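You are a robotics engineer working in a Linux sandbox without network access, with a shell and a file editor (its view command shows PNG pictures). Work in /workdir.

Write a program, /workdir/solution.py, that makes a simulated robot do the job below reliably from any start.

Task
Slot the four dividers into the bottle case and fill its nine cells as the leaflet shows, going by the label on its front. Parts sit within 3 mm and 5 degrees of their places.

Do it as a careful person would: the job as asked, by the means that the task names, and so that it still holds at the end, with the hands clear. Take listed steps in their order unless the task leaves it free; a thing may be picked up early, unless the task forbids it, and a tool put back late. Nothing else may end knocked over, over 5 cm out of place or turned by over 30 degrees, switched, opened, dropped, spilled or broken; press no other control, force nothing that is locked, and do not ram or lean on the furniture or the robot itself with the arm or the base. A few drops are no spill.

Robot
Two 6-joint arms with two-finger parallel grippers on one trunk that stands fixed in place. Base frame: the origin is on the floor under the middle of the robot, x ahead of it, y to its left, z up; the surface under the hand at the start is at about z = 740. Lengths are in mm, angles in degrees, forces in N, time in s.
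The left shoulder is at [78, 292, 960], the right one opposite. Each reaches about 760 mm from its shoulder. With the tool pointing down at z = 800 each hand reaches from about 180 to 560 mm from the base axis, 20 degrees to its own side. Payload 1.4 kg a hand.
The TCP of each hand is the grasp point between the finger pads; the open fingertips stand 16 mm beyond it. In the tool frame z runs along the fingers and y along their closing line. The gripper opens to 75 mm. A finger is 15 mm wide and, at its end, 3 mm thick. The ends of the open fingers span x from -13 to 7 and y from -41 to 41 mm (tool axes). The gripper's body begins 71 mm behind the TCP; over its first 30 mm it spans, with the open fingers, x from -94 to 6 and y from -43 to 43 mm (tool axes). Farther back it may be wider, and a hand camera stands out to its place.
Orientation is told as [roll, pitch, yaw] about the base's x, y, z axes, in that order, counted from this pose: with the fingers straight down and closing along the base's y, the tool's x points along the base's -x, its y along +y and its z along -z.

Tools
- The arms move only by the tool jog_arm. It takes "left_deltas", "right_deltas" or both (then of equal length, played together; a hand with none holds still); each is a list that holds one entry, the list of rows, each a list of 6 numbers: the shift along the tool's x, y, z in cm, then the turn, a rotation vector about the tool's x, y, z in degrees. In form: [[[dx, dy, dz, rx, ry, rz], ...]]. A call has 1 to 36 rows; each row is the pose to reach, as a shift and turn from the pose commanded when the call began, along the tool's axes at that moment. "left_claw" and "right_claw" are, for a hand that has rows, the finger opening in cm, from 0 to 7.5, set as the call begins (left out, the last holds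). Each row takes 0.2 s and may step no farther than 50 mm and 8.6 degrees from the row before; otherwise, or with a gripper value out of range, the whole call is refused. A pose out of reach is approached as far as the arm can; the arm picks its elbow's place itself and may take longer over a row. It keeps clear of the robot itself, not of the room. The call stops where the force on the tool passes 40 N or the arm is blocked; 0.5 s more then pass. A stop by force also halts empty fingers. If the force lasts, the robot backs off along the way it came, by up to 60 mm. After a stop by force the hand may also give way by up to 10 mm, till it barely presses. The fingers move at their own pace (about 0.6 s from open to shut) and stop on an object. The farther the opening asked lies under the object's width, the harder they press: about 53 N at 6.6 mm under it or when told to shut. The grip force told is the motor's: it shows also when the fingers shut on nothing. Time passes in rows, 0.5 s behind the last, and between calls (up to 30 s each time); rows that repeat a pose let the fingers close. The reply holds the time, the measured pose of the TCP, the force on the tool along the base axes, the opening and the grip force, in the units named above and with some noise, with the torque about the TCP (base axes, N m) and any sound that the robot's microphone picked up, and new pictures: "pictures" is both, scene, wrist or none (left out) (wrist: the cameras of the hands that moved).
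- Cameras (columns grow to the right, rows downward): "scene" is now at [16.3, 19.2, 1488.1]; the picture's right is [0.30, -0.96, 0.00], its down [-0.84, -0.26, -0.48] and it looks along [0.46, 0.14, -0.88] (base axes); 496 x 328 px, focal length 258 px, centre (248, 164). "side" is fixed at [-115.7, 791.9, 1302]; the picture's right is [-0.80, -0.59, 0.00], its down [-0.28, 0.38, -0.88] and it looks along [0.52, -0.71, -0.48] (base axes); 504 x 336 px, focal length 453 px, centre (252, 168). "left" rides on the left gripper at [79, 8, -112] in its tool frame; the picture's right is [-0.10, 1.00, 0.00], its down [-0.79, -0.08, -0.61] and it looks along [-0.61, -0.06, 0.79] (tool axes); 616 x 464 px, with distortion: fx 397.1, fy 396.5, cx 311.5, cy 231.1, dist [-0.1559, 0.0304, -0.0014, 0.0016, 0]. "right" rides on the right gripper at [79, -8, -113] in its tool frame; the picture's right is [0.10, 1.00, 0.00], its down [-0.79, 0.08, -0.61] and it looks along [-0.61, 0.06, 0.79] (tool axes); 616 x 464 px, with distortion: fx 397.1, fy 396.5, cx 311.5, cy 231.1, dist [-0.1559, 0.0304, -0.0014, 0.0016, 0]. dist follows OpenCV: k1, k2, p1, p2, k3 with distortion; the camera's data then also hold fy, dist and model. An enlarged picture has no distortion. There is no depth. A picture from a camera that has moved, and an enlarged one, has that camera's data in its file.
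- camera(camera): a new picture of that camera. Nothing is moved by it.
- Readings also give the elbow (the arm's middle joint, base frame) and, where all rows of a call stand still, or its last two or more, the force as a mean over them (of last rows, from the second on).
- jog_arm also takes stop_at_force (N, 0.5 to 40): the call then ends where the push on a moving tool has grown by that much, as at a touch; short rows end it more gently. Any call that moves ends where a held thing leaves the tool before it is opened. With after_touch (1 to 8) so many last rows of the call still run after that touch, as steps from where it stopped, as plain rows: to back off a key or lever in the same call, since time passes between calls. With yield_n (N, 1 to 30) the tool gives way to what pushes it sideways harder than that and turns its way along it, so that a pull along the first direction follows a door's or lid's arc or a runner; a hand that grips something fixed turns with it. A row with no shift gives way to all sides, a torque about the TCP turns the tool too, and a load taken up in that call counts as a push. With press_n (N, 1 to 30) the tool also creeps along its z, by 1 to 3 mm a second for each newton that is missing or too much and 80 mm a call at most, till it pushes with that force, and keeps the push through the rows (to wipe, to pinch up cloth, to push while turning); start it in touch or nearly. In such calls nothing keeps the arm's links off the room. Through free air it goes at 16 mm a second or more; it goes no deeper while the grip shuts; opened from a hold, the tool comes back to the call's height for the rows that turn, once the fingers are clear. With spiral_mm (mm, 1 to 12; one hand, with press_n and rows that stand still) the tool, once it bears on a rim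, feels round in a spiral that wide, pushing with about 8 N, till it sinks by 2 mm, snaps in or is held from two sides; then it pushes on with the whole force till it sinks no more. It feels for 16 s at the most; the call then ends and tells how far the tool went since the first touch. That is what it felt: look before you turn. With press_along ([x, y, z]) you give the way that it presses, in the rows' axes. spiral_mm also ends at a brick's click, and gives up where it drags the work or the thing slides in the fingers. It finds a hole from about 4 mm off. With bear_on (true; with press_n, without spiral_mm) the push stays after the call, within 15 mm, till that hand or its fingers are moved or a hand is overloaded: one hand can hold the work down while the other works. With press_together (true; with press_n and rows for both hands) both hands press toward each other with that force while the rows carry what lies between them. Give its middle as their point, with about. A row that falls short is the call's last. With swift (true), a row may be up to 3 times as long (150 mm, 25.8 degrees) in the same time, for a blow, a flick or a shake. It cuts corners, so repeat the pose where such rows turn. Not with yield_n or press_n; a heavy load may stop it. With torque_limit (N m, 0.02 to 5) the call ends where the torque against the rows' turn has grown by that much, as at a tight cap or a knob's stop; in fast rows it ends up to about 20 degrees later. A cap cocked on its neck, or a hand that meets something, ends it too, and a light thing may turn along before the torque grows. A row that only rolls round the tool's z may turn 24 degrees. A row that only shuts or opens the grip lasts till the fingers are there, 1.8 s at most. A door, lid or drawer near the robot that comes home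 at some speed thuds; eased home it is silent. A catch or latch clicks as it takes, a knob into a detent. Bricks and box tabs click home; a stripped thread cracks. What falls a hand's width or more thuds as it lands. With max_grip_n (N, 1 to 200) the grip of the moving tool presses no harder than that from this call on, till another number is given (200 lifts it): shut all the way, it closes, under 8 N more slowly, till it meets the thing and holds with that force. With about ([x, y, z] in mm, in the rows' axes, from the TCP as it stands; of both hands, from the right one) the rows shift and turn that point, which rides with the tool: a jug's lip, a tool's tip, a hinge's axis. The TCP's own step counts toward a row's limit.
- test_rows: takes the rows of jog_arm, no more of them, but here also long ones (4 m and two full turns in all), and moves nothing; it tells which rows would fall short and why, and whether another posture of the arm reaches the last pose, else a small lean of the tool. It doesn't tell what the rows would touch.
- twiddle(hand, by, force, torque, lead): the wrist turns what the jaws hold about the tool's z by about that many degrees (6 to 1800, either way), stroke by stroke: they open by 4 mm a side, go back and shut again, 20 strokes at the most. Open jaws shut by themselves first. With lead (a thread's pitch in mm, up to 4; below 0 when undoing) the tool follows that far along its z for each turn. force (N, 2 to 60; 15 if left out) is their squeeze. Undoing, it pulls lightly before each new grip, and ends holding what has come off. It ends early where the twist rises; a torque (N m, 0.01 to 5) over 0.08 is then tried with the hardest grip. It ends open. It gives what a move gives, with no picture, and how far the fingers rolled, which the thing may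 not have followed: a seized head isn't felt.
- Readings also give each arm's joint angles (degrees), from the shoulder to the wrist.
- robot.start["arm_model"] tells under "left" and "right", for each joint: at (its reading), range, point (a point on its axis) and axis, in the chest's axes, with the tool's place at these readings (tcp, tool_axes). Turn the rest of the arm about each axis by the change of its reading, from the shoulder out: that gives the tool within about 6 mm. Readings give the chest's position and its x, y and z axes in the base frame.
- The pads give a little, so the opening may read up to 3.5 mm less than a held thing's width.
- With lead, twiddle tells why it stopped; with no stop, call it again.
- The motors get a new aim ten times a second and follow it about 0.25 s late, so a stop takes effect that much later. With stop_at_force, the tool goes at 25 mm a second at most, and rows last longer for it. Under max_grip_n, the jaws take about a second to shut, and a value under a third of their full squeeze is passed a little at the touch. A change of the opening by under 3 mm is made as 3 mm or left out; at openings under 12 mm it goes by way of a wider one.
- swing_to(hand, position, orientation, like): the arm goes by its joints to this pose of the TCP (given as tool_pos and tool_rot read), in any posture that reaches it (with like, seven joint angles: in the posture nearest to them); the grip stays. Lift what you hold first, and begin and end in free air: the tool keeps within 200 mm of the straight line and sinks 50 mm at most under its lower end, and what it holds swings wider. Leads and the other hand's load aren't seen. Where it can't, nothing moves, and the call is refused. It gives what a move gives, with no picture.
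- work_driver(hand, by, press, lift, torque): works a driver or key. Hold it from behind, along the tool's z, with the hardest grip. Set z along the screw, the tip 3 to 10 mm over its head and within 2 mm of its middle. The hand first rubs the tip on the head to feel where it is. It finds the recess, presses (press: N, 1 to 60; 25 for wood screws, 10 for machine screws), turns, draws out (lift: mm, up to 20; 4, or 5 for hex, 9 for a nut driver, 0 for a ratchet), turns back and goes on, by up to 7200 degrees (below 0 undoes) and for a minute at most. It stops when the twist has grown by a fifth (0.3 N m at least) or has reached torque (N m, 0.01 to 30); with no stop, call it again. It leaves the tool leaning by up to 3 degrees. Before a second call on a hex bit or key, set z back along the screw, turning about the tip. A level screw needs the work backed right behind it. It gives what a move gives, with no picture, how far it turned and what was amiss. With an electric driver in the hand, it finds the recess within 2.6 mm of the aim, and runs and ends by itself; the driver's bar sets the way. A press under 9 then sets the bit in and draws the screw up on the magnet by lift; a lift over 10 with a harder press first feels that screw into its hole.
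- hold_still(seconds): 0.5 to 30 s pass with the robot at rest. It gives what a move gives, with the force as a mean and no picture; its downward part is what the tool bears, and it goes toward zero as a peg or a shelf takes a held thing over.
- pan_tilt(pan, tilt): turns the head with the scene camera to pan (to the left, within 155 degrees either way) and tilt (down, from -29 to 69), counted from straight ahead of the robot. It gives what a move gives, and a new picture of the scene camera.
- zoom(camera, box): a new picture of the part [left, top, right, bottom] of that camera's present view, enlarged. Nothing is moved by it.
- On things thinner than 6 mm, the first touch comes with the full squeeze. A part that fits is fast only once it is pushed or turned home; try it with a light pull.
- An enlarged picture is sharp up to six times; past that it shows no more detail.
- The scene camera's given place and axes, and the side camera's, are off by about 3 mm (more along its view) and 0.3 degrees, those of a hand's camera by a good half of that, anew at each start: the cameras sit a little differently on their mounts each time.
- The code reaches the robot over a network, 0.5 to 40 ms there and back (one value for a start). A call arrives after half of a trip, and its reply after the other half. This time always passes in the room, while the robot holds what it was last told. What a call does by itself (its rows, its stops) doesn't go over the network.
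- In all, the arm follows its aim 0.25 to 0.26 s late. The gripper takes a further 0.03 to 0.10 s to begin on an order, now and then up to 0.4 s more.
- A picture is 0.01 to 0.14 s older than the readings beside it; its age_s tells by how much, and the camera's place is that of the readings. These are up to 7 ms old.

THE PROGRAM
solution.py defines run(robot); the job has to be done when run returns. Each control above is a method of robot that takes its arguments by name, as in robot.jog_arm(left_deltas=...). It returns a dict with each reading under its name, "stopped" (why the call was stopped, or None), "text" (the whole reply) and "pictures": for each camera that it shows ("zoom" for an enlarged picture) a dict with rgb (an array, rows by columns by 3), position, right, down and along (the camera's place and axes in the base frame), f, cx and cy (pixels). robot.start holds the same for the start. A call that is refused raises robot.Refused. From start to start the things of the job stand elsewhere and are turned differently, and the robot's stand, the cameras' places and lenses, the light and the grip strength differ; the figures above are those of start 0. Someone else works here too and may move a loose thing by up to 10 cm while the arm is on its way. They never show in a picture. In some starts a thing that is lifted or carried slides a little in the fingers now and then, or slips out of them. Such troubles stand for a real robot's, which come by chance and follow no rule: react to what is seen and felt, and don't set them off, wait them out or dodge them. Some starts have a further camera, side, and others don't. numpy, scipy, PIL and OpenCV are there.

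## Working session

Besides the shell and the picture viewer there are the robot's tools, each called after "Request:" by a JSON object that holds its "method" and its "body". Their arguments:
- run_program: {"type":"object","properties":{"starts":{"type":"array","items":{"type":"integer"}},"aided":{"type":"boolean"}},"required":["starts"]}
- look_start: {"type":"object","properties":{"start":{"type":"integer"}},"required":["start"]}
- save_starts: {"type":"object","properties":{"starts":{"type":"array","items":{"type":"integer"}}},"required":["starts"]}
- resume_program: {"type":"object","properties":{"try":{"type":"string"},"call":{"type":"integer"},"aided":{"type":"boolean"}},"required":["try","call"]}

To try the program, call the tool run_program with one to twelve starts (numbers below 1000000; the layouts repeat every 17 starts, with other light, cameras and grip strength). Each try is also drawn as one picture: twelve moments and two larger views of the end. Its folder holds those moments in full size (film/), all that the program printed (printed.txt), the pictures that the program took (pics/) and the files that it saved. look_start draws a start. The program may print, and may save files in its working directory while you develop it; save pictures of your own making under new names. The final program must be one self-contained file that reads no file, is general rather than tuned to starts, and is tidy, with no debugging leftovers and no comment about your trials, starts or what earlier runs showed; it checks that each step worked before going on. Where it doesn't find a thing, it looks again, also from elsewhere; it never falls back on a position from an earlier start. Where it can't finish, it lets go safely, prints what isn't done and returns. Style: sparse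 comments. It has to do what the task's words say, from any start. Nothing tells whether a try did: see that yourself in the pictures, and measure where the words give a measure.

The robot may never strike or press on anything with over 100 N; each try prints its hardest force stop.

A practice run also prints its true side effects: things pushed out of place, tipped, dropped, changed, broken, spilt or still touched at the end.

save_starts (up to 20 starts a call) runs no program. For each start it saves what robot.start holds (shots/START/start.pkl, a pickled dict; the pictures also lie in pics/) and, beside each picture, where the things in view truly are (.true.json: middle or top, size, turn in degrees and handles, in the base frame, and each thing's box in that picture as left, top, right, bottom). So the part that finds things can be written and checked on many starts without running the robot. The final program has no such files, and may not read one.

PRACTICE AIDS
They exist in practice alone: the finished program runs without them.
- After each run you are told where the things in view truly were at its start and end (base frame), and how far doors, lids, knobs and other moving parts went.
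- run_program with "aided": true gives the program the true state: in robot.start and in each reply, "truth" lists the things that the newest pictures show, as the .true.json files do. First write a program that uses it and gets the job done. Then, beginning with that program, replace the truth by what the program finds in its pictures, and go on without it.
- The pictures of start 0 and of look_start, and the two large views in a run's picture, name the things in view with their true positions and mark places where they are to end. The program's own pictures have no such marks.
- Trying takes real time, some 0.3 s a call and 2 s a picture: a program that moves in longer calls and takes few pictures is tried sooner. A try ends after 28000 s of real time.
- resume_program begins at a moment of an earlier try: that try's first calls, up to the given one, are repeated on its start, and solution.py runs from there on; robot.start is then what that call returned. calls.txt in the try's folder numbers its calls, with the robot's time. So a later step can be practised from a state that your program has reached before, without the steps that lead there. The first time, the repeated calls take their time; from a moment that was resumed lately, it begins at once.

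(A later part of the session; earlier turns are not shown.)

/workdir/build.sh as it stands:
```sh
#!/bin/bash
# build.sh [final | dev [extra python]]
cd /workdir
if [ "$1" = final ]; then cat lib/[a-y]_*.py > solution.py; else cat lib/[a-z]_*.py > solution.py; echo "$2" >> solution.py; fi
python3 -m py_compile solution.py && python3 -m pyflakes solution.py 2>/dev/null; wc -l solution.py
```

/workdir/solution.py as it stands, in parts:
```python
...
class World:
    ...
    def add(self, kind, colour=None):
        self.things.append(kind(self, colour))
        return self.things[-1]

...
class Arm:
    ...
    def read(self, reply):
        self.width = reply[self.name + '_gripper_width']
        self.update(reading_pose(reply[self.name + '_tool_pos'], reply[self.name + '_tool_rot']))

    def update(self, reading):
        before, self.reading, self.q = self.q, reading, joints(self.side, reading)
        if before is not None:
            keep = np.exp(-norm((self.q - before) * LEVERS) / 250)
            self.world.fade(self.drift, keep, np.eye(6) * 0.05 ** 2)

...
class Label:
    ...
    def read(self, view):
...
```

```bash
cd /workdir && cat lib/g_sight.py lib/h_hand.py
```

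```text
# Looking

def box(x0, x1, y0, y1, z0, z1):
    return grid((x0, x1), (y0, y1), (z0, z1))


WORKPLACE = np.vstack([box(190, 760, -400, 540, TABLE, TABLE), box(260, 760, -300, 300, 880, 880)])


class Head:
    def __init__(self, robot, world):
        self.robot, self.world = robot, world
        picture = robot.pan_tilt(pan=5, tilt=58)['pictures']['scene']
        self.nominal, self.error = camera_pose(picture), world.allot()
        world.reset(self.error, covariance([3, 3, 5, 0.35, 0.35, 0.35]))
        self.whole = View(picture, self.pose)

    def pose(self, x):
        return self.nominal @ motion(x[..., self.error])

    def look(self, points):
        """An enlarged picture of what lies among these points."""
        uv = self.whole.project(apply(inv(self.pose(self.world.x)), points))
        low = np.clip(uv.min(0) - 2, 0, self.whole.size - 20)
        high = np.clip(uv.max(0) + 2, low + 20, self.whole.size)
        picture = self.robot.zoom(camera='scene', box=[*map(float, low), *map(float, high)])['pictures']['zoom']
        self.nominal = camera_pose(picture)
        return self.world.view(picture, self.pose)


def viewpoints(arm, target, solids):
    """Joint angles from which the wrist camera has the target in the free part of its picture."""
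    heading, tilt, away = grid(np.arange(-110, 111, 10), np.arange(0, 41, 10), (270, 320, 380, 450)).T
    tools = aim(bearing(target - origin(arm.foot)) + heading, tilt)
    q = arm.solve(shift(*(target - origin(tools @ arm.mount @ shift(0, -0.14 * away, away))).T) @ tools)
    q = q[arm.freedom(q) > 6]
    return q[clearance(arm, q, solids, arm.outline()) > 35]


class Label:
    """Gathers on which side of the case the label is."""
    middle = grid(np.linspace(-42, 42, 8), [-Case.half - 0.5], (31, 43, 55))
    margin = grid((-69, -63, 63, 69), [-Case.half - 0.5], (25, 37, 49, 61))

    def __init__(self, world, case):
        self.world, self.case = world, case
        self.votes = np.zeros(4)

    def facing(self, eyes):
        """For each eye and side, the sine of the angle under which it is seen."""
        frames = self.case.pose() @ Case.sides @ shift(0, -Case.half, 43)
        rays = eyes[:, None] - origin(frames)
        return -(rays * frames[:, :3, 1]).sum(2) / norm(rays, axis=2)

    def read(self, view):
        camera = view.pose(self.world.x)
        for k in np.flatnonzero(self.facing(origin(camera)[None])[0] > 0.15):
            warmth = []
            for points in (apply(Case.sides[k], self.middle), apply(Case.sides[k], self.margin)):
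                points = points[self.world.visible(view, self.case, points, self.world.x)]
                if len(points) >= 6:
                    uv = view.project(apply(inv(camera) @ self.case.pose(), points))
                    warmth.append(np.median(sample(view.features, uv)[:, 1]))
            if len(warmth) == 2 and warmth[1] > 0.3:
                ratio = warmth[0] / warmth[1]
                self.votes[k] += int(ratio < 0.55) - int(ratio > 0.75)

    def side(self):
        """The side that shows the label, or the only one left; None while that is open."""
        if (self.votes > 0).sum() == 1 or (self.votes < 0).sum() == 3:
            return self.votes.argmax()
        return None


class Watch:
    """Keeps track of where the things are."""

    def __init__(self, robot, world):
        self.world = world
        self.head = Head(robot, world)
        self.case, self.rack, self.leaflet = (world.add(kind) for kind in (Case, Rack, Leaflet))
        self.dividers = [world.add(Divider, colour) for colour in ('brown', 'brown', 'white', 'white')]
        self.bottles = [world.add(Bottle, colour) for colour in HUES for _ in range(3)]
        self.loose = [self.case, self.rack] + self.bottles
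        self.vouched = []
        self.rack.put(np.eye(4), 0)
        for divider, slot in zip(self.dividers, Rack.slots):
            divider.put(slot, Divider.play, self.rack)
        self.rack.nominal = None

    def standing(self):
        return [t for t in self.loose if t.known and t.parent is None]

    def missing(self):
        return [t for t in self.loose if t.nominal is None]

    def moved(self, view):
        """The things that are clearly not where they were."""
        return [thing for thing in self.standing() if self.world.absent(view, thing, thing.sliding(2.5, 2))]

    def glance(self, view):
        """Stops the step if a thing has been moved; one that a survey has since vouched for is let be."""
        moved = [thing for thing in self.moved(view) if thing not in self.vouched]
        self.vouched += moved
        if moved:
            raise Trouble('the %s has been moved' % moved[0])

    def close_up(self, thing, height=140):
        return self.head.look(origin(thing.pose()) + box(-105, 105, -105, 105, 0, height))

    def spot(self, view, thing, mm):
        """Measures anew where a thing stands, by way of what it stands in."""
        base = thing.parent or thing
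        seen = self.world.observe(view, base, base.sliding(mm, mm / 2), base.sliding(10, 6))
        if seen is False:
            raise Trouble('the %s is not where it was' % base)
        if base is not thing:
            self.world.observe(view, thing, thing.play)
        return seen

    def spot_load(self, view, arm, slip):
        """Measures anew how the load sits in the fingers."""
        sigmas, grip = np.array([1, 0.1, 1.2, 0.2, 1.5, 0.1]), inv(arm.held())
        return self.world.observe(view, arm.load, *(covariance(k * sigmas, grip) for k in (slip, 4, 12)))

    def seek(self, view):
        absent = set()
        for thing in [self.leaflet] * (not self.leaflet.known) + self.missing():
            if str(thing) not in absent and not self.world.find(view, thing):
                absent.add(str(thing))

    def seek_inside(self, thing, holder, seats):
        """Seeks a thing that may have fallen into one of these seats."""
        seats = holder.vacant(seats)
        if thing.nominal is not None or not holder.known or not seats:
            return
        view = self.close_up(holder)
        self.world.observe(view, holder, holder.sliding(2, 1))
        shares = []
        for T in seats:
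            thing.put(holder.pose() @ T, 3 * thing.play, holder)
            agreeing, shown = self.world.fit(view, thing)[:2]
            shares.append(agreeing / max(shown, 30))
        thing.put(holder.pose() @ seats[np.argmax(shares)], 3 * thing.play, holder)
        if max(shares) < 0.6 or not self.world.observe(view, thing):
            thing.lose()

    def survey(self):
        """Checks every thing with the head's camera, and seeks those that have gone."""
        view = self.head.look(WORKPLACE)
        moved = self.moved(view)
        for thing in moved:
            thing.lose()
            self.vouched = []
        self.seek(view)
        for divider in self.dividers:
            self.seek_inside(divider, self.rack, Rack.slots)
        for thing in self.dividers + self.bottles:
            if thing.last is not None:
                self.seek_inside(thing, self.case, [place.pose for place in PLACES if place.kind is type(thing)])
        for y in (-500, -100, 250):
            if self.missing():
                self.seek(self.head.look(box(160, 800, y, y + 450, TABLE, TABLE + 100)))
        return moved

    def sort_dividers(self, view):
        """The two with the warmer faces are brown."""
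        warmth = []
        for divider in self.dividers:
            points = grid(np.linspace(-65, 65, 14), (-2, 2), (58, 64, 70))
            points = points[self.world.visible(view, divider, points, self.world.x)]
            if len(points) < 5:
                return
            warmth.append(np.median(self.world.colours(view, apply(divider.pose(), points))[:, 1]))
        for divider, rank in zip(self.dividers, np.argsort(np.argsort(warmth))):
            divider.colour = 'white' if rank < 2 else 'brown'


# Handling

class Handler:
    """Moves the arms, takes things and puts them away, looking before each step."""

    def __init__(self, world, watch, planner):
        self.world, self.watch, self.planner = world, watch, planner

    def obstacles(self, arm):
        others = [other.solids() for other in self.world.arms if other is not arm]
        return np.vstack([self.planner.obstacles(arm.load)] + others)

    def go(self, arm, goal, solids, speed):
        if norm((goal - arm.q) * LEVERS) < 3:
            return
        corners = route(arm, arm.q, goal, solids, arm.outline())
        if corners is None:
            raise Trouble('no clear way for the %s arm' % arm.name)
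        for corner in corners:
            arm.follow([corner], speed)

    def descend(self, arm, T):
        self.go(arm, arm.solve(T), self.obstacles(arm), 100)

    def cross(self, arm, goal):
        """Passes high over the table to a pose above the goal."""
        solids = self.obstacles(arm)
        covered = np.vstack([solids, BLANKET])
        self.go(arm, overhead(arm, arm.q, covered, arm.outline()), solids, 120)
        self.go(arm, overhead(arm, goal, covered, arm.outline()), covered, 200)

    def park(self, *arms):
        for arm in arms:
            aside = arm.solve(shift(240, 480 * arm.side, 990) @ aim(40 * arm.side, 15))
            if norm((aside - arm.q) * LEVERS) > 90:
                self.cross(arm, aside)

    def arrive(self, arm, T):
        self.park(*(other for other in self.world.arms if other is not arm))
        self.cross(arm, arm.solve(T))
        self.watch.glance(self.watch.head.look(WORKPLACE))

    def seize(self, arm, thing, grip):
        def tool(back):
            return thing.pose() @ grip @ shift(0, 0, -back)

        arm.grip(thing.opening)
        self.arrive(arm, tool(BACK))
        view = arm.look()
        seen = self.watch.spot(view, thing, 3)
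        self.watch.glance(view)
        if norm(origin(arm.pose() - tool(BACK))) > 15:
            self.descend(arm, tool(BACK))
            seen = self.watch.spot(arm.look(), thing, 1)
        if not seen and not self.watch.spot(self.watch.close_up(thing), thing, 1):
            raise Trouble('the %s is out of sight' % thing)
        try:
            arm.line(tool(26))
            if arm.reach(tool(0), 3, 40) > 5:
                raise Trouble('the hand did not get round the %s' % thing)
            arm.grip(0)
            if not arm.holds(thing):
                raise Trouble('the grip on the %s failed' % thing)
        except Trouble:
            self.let_go(arm, thing)
            raise

    def let_go(self, arm, thing):
        arm.load = None
        arm.grip(thing.opening)
        arm.follow(arm.within(arm.solve(arm.pose() @ shift(0, 0, -np.linspace(5, BACK, 9)))), 80)

    def take(self, arm, thing, grip):
        rise = clear_of(thing.parent)
        self.seize(arm, thing, grip)
        # The fingers centre the thing and turn it parallel to themselves.
        askew = twist(inv(arm.pose()) @ thing.pose() @ grip) * [1, 0, 1, 0, 1, 0]
        thing.put(arm.pose() @ motion(askew) @ inv(grip), covariance([0.7, 0.5, 0.7, 0.6, 0.5, 0.6], grip), arm)
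        arm.load = thing
        arm.reach(shift(0, 0, rise) @ arm.pose(), 10, 60)

    def set_down(self, arm, spot):
        thing = arm.load

        def tool(height):
            return shift(0, 0, height) @ spot @ inv(arm.held())

        self.arrive(arm, tool(25))
        self.watch.spot_load(arm.look(), arm, 1)
        self.watch.spot_load(self.watch.close_up(thing), arm, 0.1)
        self.descend(arm, tool(25))
        arm.line(tool(6))
        for push in (2, 6, 12):
            arm.line(tool(-push), 25, free=False)
            if origin(thing.pose())[2] < TABLE + 2.5:
                break
        T = shift(*origin(thing.pose())[:2], TABLE)
        thing.put(T, thing.sliding(2, 0, T))
        self.let_go(arm, thing)

    def insert(self, arm, holder, seat):
        """Puts the load on this seat of the case or the rack."""
        thing, watch, depth = arm.load, self.watch, holder.depth

        def tool(height):
            return holder.pose() @ shift(0, 0, height) @ seat @ inv(arm.held())

        def offset():
            return origin(inv(holder.pose() @ seat) @ thing.pose())

        def measure(doubt):
            view = arm.look()
            found = watch.spot(view, holder, 0.3 + doubt), watch.spot_load(view, arm, 0.5 + doubt)
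            view = watch.close_up(holder, 190)
            if not watch.spot(view, holder, 0.1 if found[0] else 1 + doubt) and not found[0]:
                raise Trouble('the %s is out of sight' % holder)
            if not watch.spot_load(view, arm, 0.1 if found[1] else 1 + doubt) and not found[1]:
                raise Trouble('the %s does not show in the hand' % thing)

        def centre(height, tolerances):
            for tolerance in tolerances:
                arm.line(tool(height), 30)
                if norm(offset()[:2]) < tolerance:
                    break

        def sink():
            for height in np.linspace(depth - 12, 9, 1 + int(depth / 35)):
                arm.line(tool(height), 30 if height == depth - 12 else 60, free=False)
                if offset()[2] > height + 8:
                    return False
            if isinstance(thing, Bottle) and norm(offset()[:2]) > 1.2:
                centre(5, (1.2, 1.5))
            for push in (2, 8, 16):
                arm.line(tool(-push), 30, free=False)
                if offset()[2] < 3:
                    break
            return offset()[2] < 6

        gate = tool(depth + 30)
        self.arrive(arm, shift(*gate[:2, 2] * -170, 0) @ gate)
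        view = arm.look()
        watch.spot(view, holder, 3)
        watch.spot_load(view, arm, 1)
        self.descend(arm, tool(depth + 30))
        for attempt in range(4):
            arm.line(tool(depth + 18), 40)
            measure(attempt)
            arm.line(tool(depth + thing.brink + 6), 30)
            centre(depth + thing.brink, thing.tolerance * np.array([1, 1, 1.3, 1.6]))
            try:
                if sink():
                    thing.put(holder.pose() @ seat, thing.play, holder)
                    return self.let_go(arm, thing)
            except Trouble:
                if arm.load is None or not arm.holds(thing):
                    raise
            arm.line(tool(depth + 30), free=False)
        raise Trouble('the %s does not go in' % thing)

    def slide(self, thing, arm, grip, goal):
        self.seize(arm, thing, grip)
        start, held = thing.pose(), inv(arm.pose()) @ thing.pose()
        lead = np.zeros(3)
        try:
            for _ in range(3):
                arm.line(shift(*lead) @ goal @ inv(held), 40, free=False)
                short = origin(goal - arm.pose() @ held) * [1, 1, 0]
                if norm(short) < 3:
                    break
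                lead += short
        finally:
            now = arm.pose() @ held
            T = shift(*origin(now)[:2], origin(start)[2]) @ turn(Z, bearing(now[:3, 0]))
            thing.put(T, thing.sliding(3, 3, T))
            thing.dragged += origin(T - start)
            arm.synchronise()
            self.let_go(arm, thing)
        self.watch.spot(arm.look(), thing, 1)
```

```bash
cd /workdir && cat lib/i_job.py lib/z_dev.py; cat st.py ck.py
```

```text
# The job

PATIENCE = 16    # steps without progress


def fills(thing, place):
    return (type(thing), thing.colour) == place[:2] and norm(origin(thing.nominal - place.pose)) < 1


def describe(place):
    return '%s %s' % (place.colour, place.kind.__name__.lower())


class Job:
    def __init__(self, robot):
        self.robot = robot
        self.world = World()
        self.arms = [Arm(robot, self.world, name) for name in ('left', 'right')]
        self.watch = Watch(robot, self.world)
        self.case, self.rack = self.watch.case, self.watch.rack
        self.planner = Planner(self.world, self.case, self.rack, self.watch.leaflet)
        self.handler = Handler(self.world, self.watch, self.planner)
        self.label = Label(self.world, self.case)
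        self.places = None
        self.visited = {arm: [] for arm in self.arms}
        self.reseated = []
        self.sure = self.stopover = self.done = False

    def open_places(self, colour=None):
        return [place for place in self.places or PLACES if colour in (None, place.colour)
                and not any(fills(part, place) for part in self.case.parts())]

    def seated(self, thing):
        return thing.parent is self.case and any(fills(thing, place) for place in self.places)

    def take_stock(self):
        for arm in self.arms:
            if arm.load and not arm.holds(arm.load):
                arm.load.lose()
                arm.load = None
        self.handler.park(*self.arms)
        if self.case in self.watch.survey() and not self.case.parts():
            self.places, self.label.votes[:] = None, 0
        if not (self.case.known and self.rack.known):
            self.look_around(lambda: self.case.known and self.rack.known)
            raise Trouble('the case or the rack was not to be seen')
        if self.planner.bounds is None:
            view = self.watch.close_up(self.rack, 90)
            self.watch.spot(view, self.rack, 0)
            self.watch.sort_dividers(view)
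            self.planner.mark_table()
        self.sure = True

    def viewpoints(self, arm, target):
        self.handler.park(*(other for other in self.arms if other is not arm))
        return viewpoints(arm, np.array(target), np.vstack([self.handler.obstacles(arm), BLANKET]))

    def look_around(self, found):
        """Seeks with the wrist cameras what the head cannot see."""
        for x, y in ((560, 200), (350, 200), (480, 420), (560, -20), (350, -20), (560, -260), (350, -260)):
            arm = self.arms[y < 0]
            q = self.viewpoints(arm, (x, y, TABLE))
            if len(q) and not arm.load and not found():
                self.handler.cross(arm, q[origin(arm.frames(q)[-1])[:, 2].argmax()])
                view = arm.look()
                for thing in self.watch.standing():
                    self.world.observe(view, thing)
                self.watch.seek(view)

    def view_case(self, arm):
        """Looks at the case from a new posture, if it can at a side of which nothing is known."""
        q = self.viewpoints(arm, origin(self.case.pose()) + [0, 0, 50])
        if not len(q):
            arm.sightings = np.inf
            return
        if self.visited[arm]:
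            score = norm((q[:, None] - self.visited[arm]) * LEVERS, axis=2).min(1)
            if self.label.side() is None:
                facing = self.label.facing(origin(arm.frames(q)[-1] @ arm.mount))
                score += 1000 * np.clip(facing[:, self.label.votes == 0], 0, 0.35).sum(1)
        else:
            score = -norm((q - np.median(q, 0)) * LEVERS, axis=1)
        self.handler.cross(arm, q[score.argmax()])
        self.visited[arm].append(arm.q)
        view = arm.look()
        if not self.world.observe(view, self.case):
            if arm.sightings < 3:
                arm.forget()
            raise Trouble('the case is not where the %s hand sought it' % arm.name)
        arm.sightings += 1
        self.label.read(view)
        for thing in self.watch.standing()[1:]:
            self.world.observe(view, thing)

    def prepare(self):
        """Measures the errors of both arms against the case, and finds its label."""
        view = self.watch.close_up(self.case, 90)
        self.watch.spot(view, self.case, 0)
        self.label.read(view)
        for arm in self.arms[::-1]:
            while arm.sightings < 5:
                self.view_case(arm)
        for arm in self.arms * 2:
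            if self.label.side() is None:
                self.view_case(arm)
        if self.label.side() is None:
            self.label.votes[:] = 0
            raise Trouble('the label is not to be seen')
        front = Case.sides[self.label.side()]
        self.places = [place._replace(pose=front @ place.pose) for place in PLACES]
        self.draw_near(self.case, self.planner.case_effort, 12)

    def draw_near(self, thing, effort, gain):
        drag = self.planner.drag(thing, lambda T: effort(self.open_places(), T), gain)
        if drag:
            self.handler.slide(thing, *drag)
        return bool(drag)

    def fetch(self, place):
        """Takes up the next thing, or first makes it easier to reach."""
        spare = [t for t in self.world.things if t.known and t.colour and not self.seated(t)]
        things = [t for t in spare if t.parent is self.case][:1] or [t for t in spare if t.colour == place.colour]
        if not things:
            self.look_around(lambda: sum(t.known and t.colour == place.colour for t in self.world.things) > sum(
                t.colour == place.colour for t in self.case.parts()))
            raise Trouble('no %s was to be seen' % describe(place))
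        if not self.rack.parts() and self.draw_near(self.rack, lambda places, T: 0, 1):
            return
        pick = self.planner.choose(things, self.open_places(things[0].colour))
        if pick.cost > 20 and place.kind is Divider and self.draw_near(self.rack, self.planner.rack_effort, 5):
            return
        if pick.cost > 40 and self.draw_near(self.case, self.planner.case_effort, 10):
            return
        self.stopover = pick.place is None or pick.place.colour != place.colour
        if pick.cost == np.inf:
            for other in self.planner.blockers(things, [t for t in spare if isinstance(t, Bottle)]):
                pick = min(pick, self.planner.choose([other], self.open_places(other.colour)), key=lambda p: p.cost)
        if pick.cost == np.inf:
            raise Trouble('no %s can be reached' % describe(place))
        self.handler.take(pick.arm, pick.thing, pick.grip)

    def best_seat(self, arm, holder, seats):
        thing, grips, solids = arm.load, inv(arm.held())[None], self.handler.obstacles(arm)
        costs = np.array([self.planner.rate(arm, thing, holder.pose() @ T, holder.depth + 30, solids, grips)[0]
                          for T in seats])
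        k, j = np.unravel_index(costs.argmin(), costs.shape)
        return seats[k] @ thing.turns[j] if costs[k, j] < np.inf else None

    def put_aside(self, arm):
        """A bottle goes on a free spot of the table, a divider back into the rack."""
        thing = arm.load
        if isinstance(thing, Bottle):
            cost, spot = self.planner.stopover(arm, thing, self.open_places(thing.colour), inv(arm.held())[None])
            if cost[0] < np.inf:
                return self.handler.set_down(arm, spot[0])
        else:
            seat = self.best_seat(arm, self.rack, self.rack.vacant(Rack.slots))
            if seat is not None:
                return self.handler.insert(arm, self.rack, seat)
        raise Trouble('nowhere to put the %s' % thing)

    def deliver(self, arm):
        thing = arm.load
        self.handler.park(*(other for other in self.arms if other is not arm))
        seat = self.best_seat(arm, self.case, [place.pose for place in self.open_places(thing.colour)])
        if seat is None or self.stopover:
            return self.put_aside(arm)
        self.handler.insert(arm, self.case, seat)
        self.watch.vouched = []
        view = arm.look()
        self.watch.spot(view, thing, 1)
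        if self.world.absent(view, thing, thing.play):
            self.handler.park(arm)
            self.inspect([thing])
        elif norm(origin(thing.pose() - self.case.pose() @ seat)) > 2.4 and thing not in self.reseated:
            self.reseated.append(thing)
            thing.put(thing.pose(), thing.play, self.case)

    def inspect(self, parts):
        view = self.watch.close_up(self.case)
        self.watch.spot(view, self.case, 1)
        for part in parts:
            if self.world.absent(view, part, part.play):
                part.lose()
                raise Trouble('the %s is not in its place' % part)

    def step(self):
        laden = [arm for arm in self.arms if arm.load]
        if not self.sure:
            self.take_stock()
        elif self.places is None:
            self.prepare()
        elif laden:
            self.deliver(laden[0])
        elif self.open_places():
            self.fetch(self.open_places()[0])
        else:
            self.take_stock()
            self.inspect(self.case.parts())
            self.done = True

    def attempt(self, action, *arguments):
        try:
            action(*arguments)
        except (Trouble, self.robot.Refused) as trouble:
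            print('Trouble:', trouble)
            self.sure = False

    def give_up(self):
        for arm in self.arms:
            if arm.load:
                self.attempt(self.put_aside, arm)
            self.attempt(self.handler.park, arm)
        print('Not done:', ', '.join(map(describe, self.open_places())) or 'the last check')

    def work(self):
        fewest, patience = len(PLACES), PATIENCE
        while patience and not self.done:
            self.attempt(self.step)
            patience -= 1
            if len(self.open_places()) < fewest:
                fewest, patience = len(self.open_places()), PATIENCE
        if not self.done:
            self.give_up()


def run(robot):
    Job(robot).work()


# ---- dev hooks
import pickle, time, os, sys, traceback, copy
np.set_printoptions(precision=2, suppress=True, linewidth=200)
DEV = dict(calls=[], snaps=[], lines=[], t=0, depth=0, views=0, stop=lambda job: False, cpu=0)
def say(*a):
    DEV['lines'].append('%4d %6.1f ' % (len(DEV['calls']), DEV['t']) + '  ' * DEV['depth'] + ' '.join(str(v) for v in a))
class Spy:
    def __init__(s, robot): s.r = robot; s.start = robot.start; s.Refused = robot.Refused
    def __getattr__(s, name):
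        def f(**k):
            t0 = time.time()
            try: r = getattr(s.r, name)(**k)
            except s.Refused as e:
                say('REFUSED', name, e); raise
            DEV['t'] = r.get('time_s', DEV['t']); DEV['calls'].append((name, k, {a: b for a, b in r.items() if a != 'text'}, time.time() - t0))
            if r.get('stopped'): say('STOPPED', r['stopped'])
            for a, b in r.items():
                if 'sound' in a or 'hear' in a: say('SOUND', a, b)
            return r
        return f
def snap(W):
    idx = lambda p: None if p is None else ('t', W.things.index(p)) if isinstance(p, Thing) else ('a', W.arms.index(p))
    return dict(x=W.x.copy(), P=np.float64(W.P), things=[(t.nominal, idx(t.parent), t.colour, t.dragged.copy()) for t in W.things],
                arms=[(a.q, a.slack.copy(), a.width, idx(a.load)) for a in W.arms])
_view = World.view
def view(W, picture, pose):
    v = _view(W, picture, pose); o = pose.__self__
    v.id = len(DEV['snaps']); v.who = getattr(o, 'name', 'head')
    DEV['snaps'].append(dict(snap(W), call=len(DEV['calls']), who=v.who, head=getattr(o, 'nominal', None), fits=[]))
    return v
World.view = view
_fit = World.fit
def fit(W, v, thing, spread=0):
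    r = _fit(W, v, thing, spread); caller = sys._getframe(1).f_code.co_name
    rel = lambda x: inv(v.pose(x)) @ thing.pose(x)
    d = twist(inv(rel(W.x)) @ rel(r[2]))
    DEV['snaps'][v.id]['fits'].append((W.things.index(thing), caller, r[0], r[1], r[2].copy(), thing.nominal, spread))
    if (caller == 'observe' and r[1] >= 24 and sys._getframe(2).f_code.co_name not in ('look_around',) and (sys._getframe(2).f_code.co_name != 'view_case' or isinstance(thing, Case))) or (caller != 'find' and r[1] >= 24 and r[0] < .5 * r[1]):
        say('v%d %s %s#%d %d/%d' % (v.id, v.who, thing, W.things.index(thing), r[0], r[1]), d, '' if caller == 'observe' else '(check)')
    return r
World.fit = fit
def traced(cls, name, text=lambda *a, **k: '', after=None):
    f = getattr(cls, name)
    def g(*a, **k):
        say(name.upper(), text(*a, **k)); DEV['depth'] += 1
        try:
            r = f(*a, **k)
            if after: say('->', after(r, *a, **k))
            return r
        except Trouble as e:
            if not hasattr(e, 'said'): say('TROUBLE', e); e.said = 1
            raise
        finally: DEV['depth'] -= 1
    setattr(cls, name, g)
tilt_of = lambda G: round(float(np.degrees(np.arccos(np.clip(-G[2, 2], -1, 1)))))
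traced(Job, 'take_stock', after=lambda r, j: [(str(t), origin(t.pose()).round().tolist()) for t in j.watch.loose if t.known and t.parent is None])
traced(Job, 'prepare', after=lambda r, j: (j.label.votes, [(a.name, j.world.x[a.offsets], j.world.x[a.base]) for a in j.arms]))
traced(Handler, 'take', lambda h, a, t, g: '%s %s#%d tilt %d at %s' % (a.name, t, h.world.things.index(t), tilt_of(g), origin(t.pose()).round()), lambda r, h, a, t, g: 'width %.1f' % a.width)
traced(Handler, 'set_down', lambda h, a, s: origin(s))
traced(Handler, 'insert', lambda h, a, o, s: '%s %s %s seat %s tilt %d' % (a.name, a.load, o, origin(s), tilt_of(inv(a.held()))))
traced(Handler, 'slide', lambda h, t, a, g, goal: '%s %s by %s' % (t, a.name, origin(goal - t.pose())), lambda r, h, t, a, g, goal: origin(goal - t.pose()))
_line = Arm.line
def line(a, T, *r, **k):
    s = _line(a, T, *r, **k); c = DEV['calls'][-1][2]; e = ''
    fr = sys._getframe(1)
    if 'offset' in fr.f_locals: e = 'offset %s' % fr.f_locals['offset']()
    say('line', a.name, 'miss', origin(a.pose() - T), 'F', c.get(a.name + '_wrist_force'), 'w', a.width, e)
    return s
Arm.line = line
_step = Job.step
class Enough(Exception): pass
def step(j):
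    if DEV['stop'](j): raise Enough
    return _step(j)
Job.step = step
def run(robot):
    out, sys.stdout = sys.stdout, open('said.txt', 'w'); t0 = time.time(); c0 = time.process_time()
    job = Job(Spy(robot)); DEV['job'] = job
    try: job.work()
    except Enough: pass
    except Exception: say(traceback.format_exc()); print(traceback.format_exc()[-1500:], file=out)
    finally:
        sys.stdout.close(); sys.stdout = out
        C = DEV['calls']
        say('END done' * job.done, 'filled %d calls %d pics %d real %.0f cpu %.0f' % (13 - len(job.open_places()), len(C), len(DEV['snaps']), time.time() - t0, time.process_time() - c0))
        print(DEV['lines'][-1]); print(open('said.txt').read()[-700:])
        open('log.txt', 'w').write('\n'.join(DEV['lines']) + '\n')
        pickle.dump(dict(start=robot.start, calls=C, snaps=DEV['snaps'], end=snap(job.world)), open('log.pkl', 'wb'))
"""statistics over run logs: python3 st.py 013"""
import sys,glob,re,collections,numpy as np
np.set_printoptions(precision=2,suppress=True,linewidth=200)
for d in sorted(sum([glob.glob('runs/%s*'%a) for a in sys.argv[1:]],[])):
    L=open(d+'/log.txt').read().split('\n'); sh=collections.defaultdict(list); odd=[]
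    for l in L:
        m=re.search(r'v(\d+) (\w+) (?:\w+ )?(\w+)#\d+ (\d+)/(\d+) \[(.*?)\] ?(.*)',l)
        if m:
            a,n=int(m[4]),int(m[5]); v=np.array(m[6].split(),float)
            if not m[7] and int(m[1])>14:
                sh[('H' if m[2]=='head' else 'W')+m[3]].append(a/n)
                if a/n<.55 or np.linalg.norm(v[:3])>4.5: odd.append(l[:120])
            elif m[7] and a/n<.36 and n>=30: odd.append(l[:120])
        if re.search('TROUBLE|REFUSED|SOUND|Traceback',l): odd.append(l[:130])
    print('==',d,L[-2][5:],' '.join('%s %.2f/%.2f'%(k,np.median(v),min(v)) for k,v in sorted(sh.items())))
    print('\n'.join(odd[:25]))
"""final offsets from aided logs"""
import pickle,glob,sys,numpy as np
np.set_printoptions(precision=1,suppress=True,linewidth=200)
CELLS=[['sham','body','hand'],['hand','sham','body'],['body','hand','sham']]
for d in sorted(sum([glob.glob('runs/%s*'%a) for a in sys.argv[1:]],[])):
    L=pickle.load(open(d+'/log.pkl','rb')); T=[c[2]['truth'] for c in L['calls'] if c[2].get('truth')]
    if not T: continue
    T=T[-1]; c=[t for t in T if t['name']=='bottle case'][0]; a=np.radians(c['yaw']); R=np.array([[np.cos(a),np.sin(a)],[-np.sin(a),np.cos(a)]]); o=''
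    if '-v' in sys.argv: print(T[1],T[-1])
    for t in T:
        p=R@(np.array(t['centre'][:2])-c['centre'][:2])
        if t['name']=='divider':
            n=np.where(abs(p)>12,np.sign(p)*24.1,0); o+=' d%.1f/%.1f'%(np.linalg.norm(p-n),t['centre'][2]-783)
        elif t['name'].endswith('bottle'):
            k=np.round(p/48.2); ok=abs(k).max()<2 and CELLS[int(1-k[1])][int(k[0]+1)]==t['name'][:4]
            o+=' %s(%.1f,%.1f)=%.1f'%('' if ok else 'WRONG',*(p-k*48.2)*np.where(k,k,1),np.linalg.norm(p-k*48.2))
    print(d[5:],o)
```

```bash
cd /workdir && cat > lint.py <<'EOF'
import ast,sys,builtins,symtable,re,collections
src=open(sys.argv[1]).read()
top=symtable.symtable(src,'s','exec'); G={s.get_name() for s in top.get_symbols() if s.is_assigned() or s.is_imported() or s.is_namespace()}|set(dir(builtins))
used=set()
def walk(t):
    for s in t.get_symbols():
        if s.is_referenced() and (s.is_global() or t is top):
            used.add(s.get_name())
            if s.get_name() not in G: print('undefined',s.get_name(),'in',t.get_name(),t.get_lineno())
        if t is not top and s.is_local() and s.is_assigned() and not s.is_referenced() and s.get_name()!='_' and t.get_type()=='function' and not any(s.get_name() in c.get_identifiers() for c in t.get_children()): print('unused local',s.get_name(),t.get_name(),t.get_lineno())
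    for c in t.get_children(): walk(c)
walk(top)
print('unused globals',[g for g in G-set(dir(builtins))-used])
tree=ast.parse(src); load=collections.Counter(); store=set()
for n in ast.walk(tree):
    if isinstance(n,ast.Attribute): (load.update([n.attr]) if isinstance(n.ctx,ast.Load) else store.add(n.attr))
    if isinstance(n,ast.ClassDef):
        for b in n.body:
            if isinstance(b,ast.FunctionDef): store.add(b.name)
            if isinstance(b,ast.Assign):
                for t in b.targets: store|={x.id for x in ast.walk(t) if isinstance(x,ast.Name)}
print('attrs never loaded',sorted(s for s in store if s not in load and not s.startswith('__')))
print('attrs not defined here',sorted(s for s in load if s not in store))
print('long lines',[(i+1,len(l)) for i,l in enumerate(src.split('\n')) if len(l)>120])
EOF
./build.sh final && python3 lint.py solution.py && ./build.sh dev
```

```text
1749 solution.py
unused local slope prism 101
unused local soft strength 194
unused local poses scan 593
unused local inner solids 784
unused local done follow 829
unused local divider rack_effort 1122
unused local front prepare 1616
unused local grips best_seat 1663
unused local solids best_seat 1663
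unused globals ['Place', 'seat', 'wrap', 'run', 'CELLS']
attrs never loaded ['shoulder', 'wall']
attrs not defined here ['BORDER_REPLICATE', 'GaussianBlur', 'INTER_LINEAR', 'Refused', 'Sobel', 'T', '__name__', '_replace', 'all', 'any', 'append', 'arange', 'arccos', 'arcsin', 'arctan2', 'argmax', 'argmin', 'argsort', 'arm', 'array', 'array_split', 'as_euler', 'as_matrix', 'as_rotvec', 'asarray', 'astype', 'block', 'broadcast_arrays', 'broadcast_to', 'ceil', 'choice', 'clip', 'concatenate', 'copy', 'copysign', 'cos', 'cost', 'cumsum', 'default_rng', 'degrees', 'diag', 'diff', 'eigh', 'einsum', 'exp', 'eye', 'flatnonzero', 'float32', 'from_matrix', 'from_rotvec', 'full', 'get', 'hstack', 'hypot', 'index', 'inf', 'interp', 'isfinite', 'jog_arm', 'join', 'kind', 'linalg', 'linspace', 'log', 'lower', 'max', 'maximum', 'mean', 'median', 'merge', 'meshgrid', 'min', 'minimum', 'moveaxis', 'normal', 'ones_like', 'pad', 'pan_tilt', 'pi', 'place', 'prod', 'r_', 'radians', 'remap', 'reshape', 'resize', 'shape', 'sign', 'sin', 'sort', 'split', 'sqrt', 'square', 'stack', 'start', 'sum', 'svd', 'swapaxes', 'swing_to', 'thing', 'tile', 'tolist', 'transpose', 'uniform', 'unique', 'unravel_index', 'vstack', 'where', 'zeros', 'zoom']
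long lines [(255, 121), (793, 140)]
1840 solution.py
```

Request:
{"method": "run_program", "body": {"starts": [37,39,40], "aided": true}}

```text
start 37: the program ran to its end; ended at 731 s after 436 calls; force stops 0; side effects: none; picture: runs/015_start37/film.png
truly, at the start (base frame, mm): bottle case middle [325.0, 107.0, 783.0], turned -164.0 degrees; divider middle [245.0, 293.0, 785.0], turned -55.0 degrees; divider middle [286.0, 322.0, 785.0], turned -55.0 degrees; divider middle [327.0, 350.0, 785.0], turned -55.0 degrees; divider middle [368.0, 379.0, 785.0], turned -55.0 degrees; body wash bottle middle [204.0, -40.0, 808.0], turned 174.0 degrees; shampoo bottle middle [242.0, -220.0, 808.0], turned -177.0 degrees; hand lotion bottle middle [240.0, -313.0, 808.0], turned -79.0 degrees; shampoo bottle middle [335.0, -128.0, 808.0], turned -104.0 degrees; hand lotion bottle middle [367.0, -202.0, 808.0], turned -71.0 degrees; body wash bottle middle [346.0, -290.0, 808.0], turned -88.0 degrees; hand lotion bottle middle [441.0, -101.0, 808.0], turned -67.0 degrees; body wash bottle middle [468.0, -170.0, 808.0], turned -13.0 degrees; shampoo bottle middle [526.0, -273.0, 808.0], turned -58.0 degrees; divider holder middle [307.0, 336.0, 754.0], turned -55.0 degrees; leaflet middle [673.0, 82.0, 873.0], turned -84.0 degrees
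truly, at the end (base frame, mm): bottle case middle [314.0, 112.0, 783.0], turned -164.0 degrees; divider middle [307.0, 135.0, 783.0], turned 15.0 degrees; divider middle [320.0, 89.0, 783.0], turned 16.0 degrees; divider middle [291.0, 105.0, 783.0], turned -74.0 degrees; divider middle [337.0, 118.0, 783.0], turned -75.0 degrees; body wash bottle middle [346.0, 172.0, 812.0], turned -140.0 degrees; shampoo bottle middle [314.0, 113.0, 812.0], turned 179.0 degrees; hand lotion bottle middle [303.0, 158.0, 812.0], turned -44.0 degrees; shampoo bottle middle [253.0, 146.0, 812.0], turned -79.0 degrees; hand lotion bottle middle [281.0, 53.0, 812.0], turned -75.0 degrees; body wash bottle middle [266.0, 101.0, 812.0], turned 8.0 degrees; hand lotion bottle middle [358.0, 125.0, 812.0], turned -51.0 degrees; body wash bottle middle [328.0, 67.0, 812.0], turned 2.0 degrees; shampoo bottle middle [372.0, 78.0, 812.0], turned -12.0 degrees; divider holder middle [307.0, 336.0, 754.0], turned -55.0 degrees
 436  730.8 END done filled 13 calls 436 pics 118 real 810 cpu 42

start 39: the program ran to its end; ended at 739 s after 458 calls; force stops 0; side effects: none; picture: runs/015_start39/film.png
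truly, at the start (base frame, mm): bottle case middle [375.0, 27.0, 783.0], turned 0.0 degrees; divider middle [371.0, 274.0, 785.0], turned -79.0 degrees; divider middle [420.0, 284.0, 785.0], turned -79.0 degrees; divider middle [469.0, 294.0, 785.0], turned -79.0 degrees; divider middle [518.0, 304.0, 785.0], turned -79.0 degrees; body wash bottle middle [343.0, -126.0, 808.0], turned 27.0 degrees; shampoo bottle middle [307.0, -245.0, 808.0], turned 151.0 degrees; hand lotion bottle middle [306.0, -328.0, 808.0], turned -151.0 degrees; shampoo bottle middle [540.0, -127.0, 808.0], turned -88.0 degrees; hand lotion bottle middle [398.0, -213.0, 808.0], turned -68.0 degrees; body wash bottle middle [394.0, -426.0, 808.0], turned -54.0 degrees; hand lotion bottle middle [459.0, -121.0, 808.0], turned 159.0 degrees; body wash bottle middle [515.0, -210.0, 808.0], turned -31.0 degrees; shampoo bottle middle [553.0, -388.0, 808.0], turned 64.0 degrees; divider holder middle [444.0, 289.0, 754.0], turned -79.0 degrees
truly, at the end (base frame, mm): bottle case middle [360.0, 35.0, 783.0], turned 1.0 degrees; divider middle [359.0, 59.0, 783.0], turned 1.0 degrees; divider middle [361.0, 10.0, 783.0], turned 1.0 degrees; divider middle [336.0, 34.0, 783.0], turned -89.0 degrees; divider middle [384.0, 35.0, 783.0], turned -89.0 degrees; body wash bottle middle [312.0, -16.0, 812.0], turned 49.0 degrees; shampoo bottle middle [361.0, 37.0, 812.0], turned -168.0 degrees; hand lotion bottle middle [362.0, -12.0, 812.0], turned -150.0 degrees; shampoo bottle middle [311.0, 81.0, 812.0], turned -37.0 degrees; hand lotion bottle middle [312.0, 34.0, 812.0], turned 3.0 degrees; body wash bottle middle [358.0, 81.0, 812.0], turned 17.0 degrees; hand lotion bottle middle [406.0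, 82.0, 812.0], turned -170.0 degrees; body wash bottle middle [410.0, 36.0, 812.0], turned 10.0 degrees; shampoo bottle middle [411.0, -12.0, 812.0], turned 115.0 degrees; divider holder middle [445.0, 289.0, 754.0], turned -79.0 degrees
 458  739.3 END done filled 13 calls 458 pics 124 real 830 cpu 48
Trouble: the left arm cannot reach that far

start 40: the program ran to its end; ended at 818 s after 491 calls; force stops 0; side effects: none; picture: runs/015_start40/film.png
truly, at the start (base frame, mm): bottle case middle [483.0, 25.0, 783.0], turned -177.0 degrees; divider middle [391.0, 290.0, 785.0], turned -80.0 degrees; divider middle [441.0, 299.0, 785.0], turned -80.0 degrees; divider middle [490.0, 308.0, 785.0], turned -80.0 degrees; divider middle [539.0, 317.0, 785.0], turned -80.0 degrees; body wash bottle middle [248.0, -153.0, 808.0], turned 179.0 degrees; shampoo bottle middle [303.0, -225.0, 808.0], turned 26.0 degrees; hand lotion bottle middle [294.0, -361.0, 808.0], turned -97.0 degrees; shampoo bottle middle [319.0, -132.0, 808.0], turned -75.0 degrees; hand lotion bottle middle [402.0, -266.0, 808.0], turned -93.0 degrees; body wash bottle middle [442.0, -355.0, 808.0], turned -81.0 degrees; hand lotion bottle middle [502.0, -166.0, 808.0], turned -83.0 degrees; body wash bottle middle [574.0, -238.0, 808.0], turned -66.0 degrees; shampoo bottle middle [502.0, -271.0, 808.0], turned 27.0 degrees; divider holder middle [465.0, 304.0, 754.0], turned -80.0 degrees
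truly, at the end (base frame, mm): bottle case middle [452.0, 51.0, 783.0], turned -177.0 degrees; divider middle [450.0, 75.0, 783.0], turned 3.0 degrees; divider middle [453.0, 27.0, 783.0], turned 3.0 degrees; divider middle [428.0, 49.0, 783.0], turned -87.0 degrees; divider middle [475.0, 52.0, 783.0], turned -87.0 degrees; body wash bottle middle [405.0, 49.0, 812.0], turned -108.0 degrees; shampoo bottle middle [500.0, 6.0, 812.0], turned 49.0 degrees; hand lotion bottle middle [407.0, 1.0, 812.0], turned -85.0 degrees; shampoo bottle middle [400.0, 98.0, 812.0], turned -53.0 degrees; hand lotion bottle middle [449.0, 99.0, 812.0], turned 8.0 degrees; body wash bottle middle [454.0, 3.0, 812.0], turned -58.0 degrees; hand lotion bottle middle [499.0, 53.0, 812.0], turned -41.0 degrees; body wash bottle middle [496.0, 101.0, 812.0], turned 16.0 degrees; shampoo bottle middle [451.0, 50.0, 812.0], turned 70.0 degrees; divider holder middle [464.0, 303.0, 754.0], turned -80.0 degrees
 491  817.7 END done filled 13 calls 491 pics 132 real 886 cpu 50
```

```bash
cd /workdir && export OMP_NUM_THREADS=1 && python3 st.py 015; python3 ck.py 015; grep -n -B14 -A14 TROUBLE runs/015_start39/log.txt | cut -c1-200
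```

```text
== runs/015_start37  730.8 END done filled 13 calls 436 pics 118 real 810 cpu 42 Hbottle 0.86/0.63 Hcase 0.98/0.92 Hdivider 0.94/0.91 Wbottle 0.85/0.38 Wcase 0.97/0.85 Wdivider 0.92/0.39 Wrack 0.90/0.85
  51  104.1   v18 left brown divider#3 12/31 [15.69 -4.73  2.37 -3.56  6.35 -0.41] 
 275  465.5   v76 right orange bottle#11 25/65 [-0.4   0.06 -0.21 -0.25  0.19 -0.  ] 
 275  465.5   v76 right orange bottle#11 32/65 [ 0.07 -0.26 -1.66 -0.41  0.67 -0.05] 
 332  561.1   v91 right orange bottle#10 58/63 [-0.56 -1.06 -5.64 -0.42  0.12 -0.07] 
 357  600.0   v97 right purple bottle#15 27/63 [ 0.13  0.34 -0.45 -0.16  0.33  0.  ] 
 357  600.0   v97 right purple bottle#15 33/64 [ 0.29  0.39 -0.42 -0.23  0.23  0.01] 
== runs/015_start39  739.3 END done filled 13 calls 458 pics 124 real 830 cpu 48 Hbottle 0.80/0.52 Hcase 0.97/0.88 Hdivider 0.88/0.43 Hrack 0.76/0.76 Wbottle 0.87/0.52 Wcase 0.97/0.86 Wdivider 0.85/0.38 Wrack 0.90/0.86
  50  100.9   v19 left brown divider#3 33/43 [12.87 -5.3   3.86 -4.06 -9.98  0.13] 
  78  145.0   v26 left brown divider#4 34/40 [ 19.24  -2.64   6.6   -2.79 -11.63   0.49] 
  82  149.7   v28 head brown divider#4 21/24 [ 6.09  0.55  2.66  0.97 -2.98 -0.71] 
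  86  157.3   TROUBLE the left arm cannot reach that far
  93  171.1   v31 left brown divider#4 17/40 [-7.32 -0.69 10.5  -0.13  6.49  0.27] 
  93  171.1   v31 left brown divider#4 15/39 [-3.72 -0.92  9.56  0.04  3.18  0.09] 
  93  171.1   v31 left brown divider#4 23/40 [-8.08 -0.58 -1.45 -0.93  4.65  0.73] 
  96  176.1   v32 left brown divider#4 27/41 [-9.62 -0.61 -0.13 -0.65  5.56  0.32] 
  96  176.1   v32 left brown divider#4 27/41 [-8.76 -0.8  -1.51 -0.9   5.53  0.53] 
  96  176.1   v32 left brown divider#4 18/40 [-6.78 -0.84 -2.08 -0.94  5.08  0.57] 
  97  176.1   v33 head brown divider#4 16/37 [-4.1  -0.1   0.76  0.24  2.36 -0.44] 
  97  176.1   v33 head brown divider#4 39/39 [-14.26   3.16  -4.74   2.26   9.81   0.37] 
 117  210.8   v38 left case#0 95/107 [-6.7  -2.13 -0.24  0.01  0.05  0.88] 
 117  210.8   v38 left brown divider#4 20/40 [ 29.75   1.28   6.88   0.35 -12.91   0.34] 
 117  210.8   v38 left brown divider#4 17/42 [12.5   0.94 -5.9  -1.17 -1.63 -0.45] 
 292  482.9   v82 right orange bottle#11 33/63 [ 0.6  -0.03 -0.88 -0.15  0.26  0.01] 
 292  482.9   v82 right orange bottle#11 44/63 [ 9.91  4.95 -0.2   2.13 -4.23 -0.02] 
 292  482.9   v82 right orange bottle#11 40/63 [ 4.74  2.29 -2.3   0.44 -1.06 -0.02] 
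 296  487.6   v84 head orange bottle#11 31/60 [-0.83 -0.64  0.58 -0.11  0.22  0.01] 
 296  487.6   v84 head orange bottle#11 54/62 [-10.19  -4.24   1.32  -1.85   4.55   0.  ] 
 406  660.4   v110 right purple bottle#13 33/63 [-0.08  0.58 -1.06  0.08  0.53  0.  ] 
 406  660.4   v110 right purple bottle#13 40/63 [ 1.3   0.77 -5.82 -0.31  1.54  0.01] 
 406  660.4   v110 right purple bottle#13 41/63 [ 1.43  0.77 -6.2  -0.37  1.61  0.01] 
== runs/015_start40  817.7 END done filled 13 calls 491 pics 132 real 886 cpu 50 Hbottle 0.87/0.79 Hcase 0.99/0.90 Hdivider 0.93/0.88 Wbottle 0.88/0.62 Wcase 0.98/0.83 Wdivider 0.92/0.27 Wrack 0.92/0.86
  60  110.4   v21 left brown divider#3 18/36 [ 1.08  0.81  0.44  0.26  0.21 -0.14] 
  60  110.4   v21 left brown divider#3 21/41 [14.4   0.86  2.37  0.23 -3.2   0.13] 
  60  110.4   v21 left brown divider#3 10/37 [ -1.69   0.5  -12.73  -1.97   0.26  -0.7 ] 
  92  161.1   v29 left brown divider#4 16/41 [ 8.79  0.62  5.21  0.12 -0.71 -0.79] 
  92  161.1   v29 left brown divider#4 17/36 [ -4.83  -0.36 -15.22  -2.61   3.34  -0.14] 
 215  353.5   v60 right case#0 29/29 [ 0.68  3.77  2.56  0.22 -0.26  0.05] 
015_start37  d0.4/0.0 d0.7/0.0 d0.4/0.0 d0.7/0.0 (-0.9,0.7)=1.1 (-0.3,-1.0)=1.0 (-2.1,-0.9)=2.3 (1.1,1.3)=1.7 (-0.2,-0.6)=0.6 (1.0,-2.7)=2.8 (-2.3,-0.4)=2.4 (-1.1,-1.1)=1.5 (-1.8,0.5)=1.9
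015_start39  d0.6/0.0 d1.1/0.0 d0.6/0.0 d0.4/0.0 (0.7,2.0)=2.1 (1.0,2.0)=2.2 (1.2,-1.2)=1.7 (-0.0,-1.4)=1.4 (-0.2,-0.2)=0.2 (-1.2,-2.2)=2.5 (-1.4,-2.0)=2.4 (1.8,0.1)=1.8 (2.0,-0.3)=2.0
015_start40  d0.7/0.0 d0.3/0.0 d0.7/0.0 d1.1/0.0 (-1.2,-0.5)=1.2 (-2.6,-0.7)=2.7 (-0.6,-0.6)=0.9 (1.3,1.5)=1.9 (0.5,-0.1)=0.5 (0.5,-0.2)=0.5 (-1.2,0.5)=1.2 (-1.6,-0.6)=1.7 (1.1,0.9)=1.4
68-  78  145.0   v26 left case#0 109/111 [-0.11  0.5  -0.29 -0.01  0.04  0.04] 
69-  78  145.0   v26 left brown divider#4 20/35 [ 0.14  1.1  -0.33  0.26 -0.12  0.12] 
70-  78  145.0   v26 left brown divider#4 27/37 [ 3.35  1.07 -1.71  0.32  0.53  0.02] 
71-  78  145.0   v26 left brown divider#4 34/40 [ 19.24  -2.64   6.6   -2.79 -11.63   0.49] 
72-  80  149.7   line left miss [-0.56 -0.05 -0.73] F [-2.9, 1.2, 1.3] w 2.2 offset [-0.75  0.21 95.24]
73-  81  149.7   v27 left case#0 123/126 [-2.36  0.69  0.45  0.03  0.17 -0.01] 
74-  81  149.7   v27 left brown divider#4 31/40 [ 0.06 -0.06  0.25 -0.02  0.12  0.01] 
75-  82  149.7   v28 head case#0 158/165 [ 0.72  0.18 -0.03  0.   -0.    0.05] 
76-  82  149.7   v28 head brown divider#4 17/25 [ 0.06 -0.09 -0.36  0.02 -0.03  0.02] 
77-  82  149.7   v28 head brown divider#4 21/24 [ 6.09  0.55  2.66  0.97 -2.98 -0.71] 
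78-  83  152.0   line left miss [-0.81  0.5  -2.64] F [-0.7, -1.0, 0.9] w 2.2 offset [-0.99  0.52 88.31]
79-  84  153.5   line left miss [ 0.16  0.18 -1.3 ] F [0.7, -1.8, 1.7] w 2.2 offset [-0.    0.62 83.65]
80-  85  155.4   line left miss [0.38 0.64 6.97] F [7.2, -6.9, 2.5] w 2.2 offset [ 0.21  0.24 72.92]
81-  86  157.3   line left miss [-11.44   2.51  28.67] F [6.6, -4.8, 14.9] w 2.2 offset [-15.22   1.76  65.25]
82:  86  157.3   TROUBLE the left arm cannot reach that far
83-  86  157.3 TAKE_STOCK 
84-  89  164.3   -> [('case', [371.0, 41.0, 740.0]), ('rack', [446.0, 303.0, 740.0]), ('green bottle', [549.0, -378.0, 740.0]), ('green bottle', [304.0, -233.0, 740.0]), ('green bottle', [538.0, -117.
85-  89  164.3 INSERT left brown divider rack seat [  0. -75.   6.] tilt 10
86-  93  171.1   v31 left rack#1 124/136 [ 1.37 -0.97  0.35  0.05 -0.03 -0.13] 
87-  93  171.1   v31 left brown divider#4 17/40 [-7.32 -0.69 10.5  -0.13  6.49  0.27] 
88-  93  171.1   v31 left brown divider#4 15/39 [-3.72 -0.92  9.56  0.04  3.18  0.09] 
89-  93  171.1   v31 left brown divider#4 23/40 [-8.08 -0.58 -1.45 -0.93  4.65  0.73] 
90-  95  176.1   line left miss [ 0.61 -0.79  1.65] F [-1.4, -0.7, 3.3] w 2.2 offset [ 1.11  0.47 41.71]
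91-  96  176.1   v32 left rack#1 108/123 [ 0.84  1.06 -0.38 -0.    0.05  0.13] 
92-  96  176.1   v32 left brown divider#4 27/41 [-9.62 -0.61 -0.13 -0.65  5.56  0.32] 
93-  96  176.1   v32 left brown divider#4 27/41 [-8.76 -0.8  -1.51 -0.9   5.53  0.53] 
94-  96  176.1   v32 left brown divider#4 18/40 [-6.78 -0.84 -2.08 -0.94  5.08  0.57] 
95-  97  176.1   v33 head rack#1 37/49 [-0.98 -0.14  0.06 -0.    0.01  0.01] 
96-  97  176.1   v33 head brown divider#4 16/37 [-4.1  -0.1   0.76  0.24  2.36 -0.44] 
```

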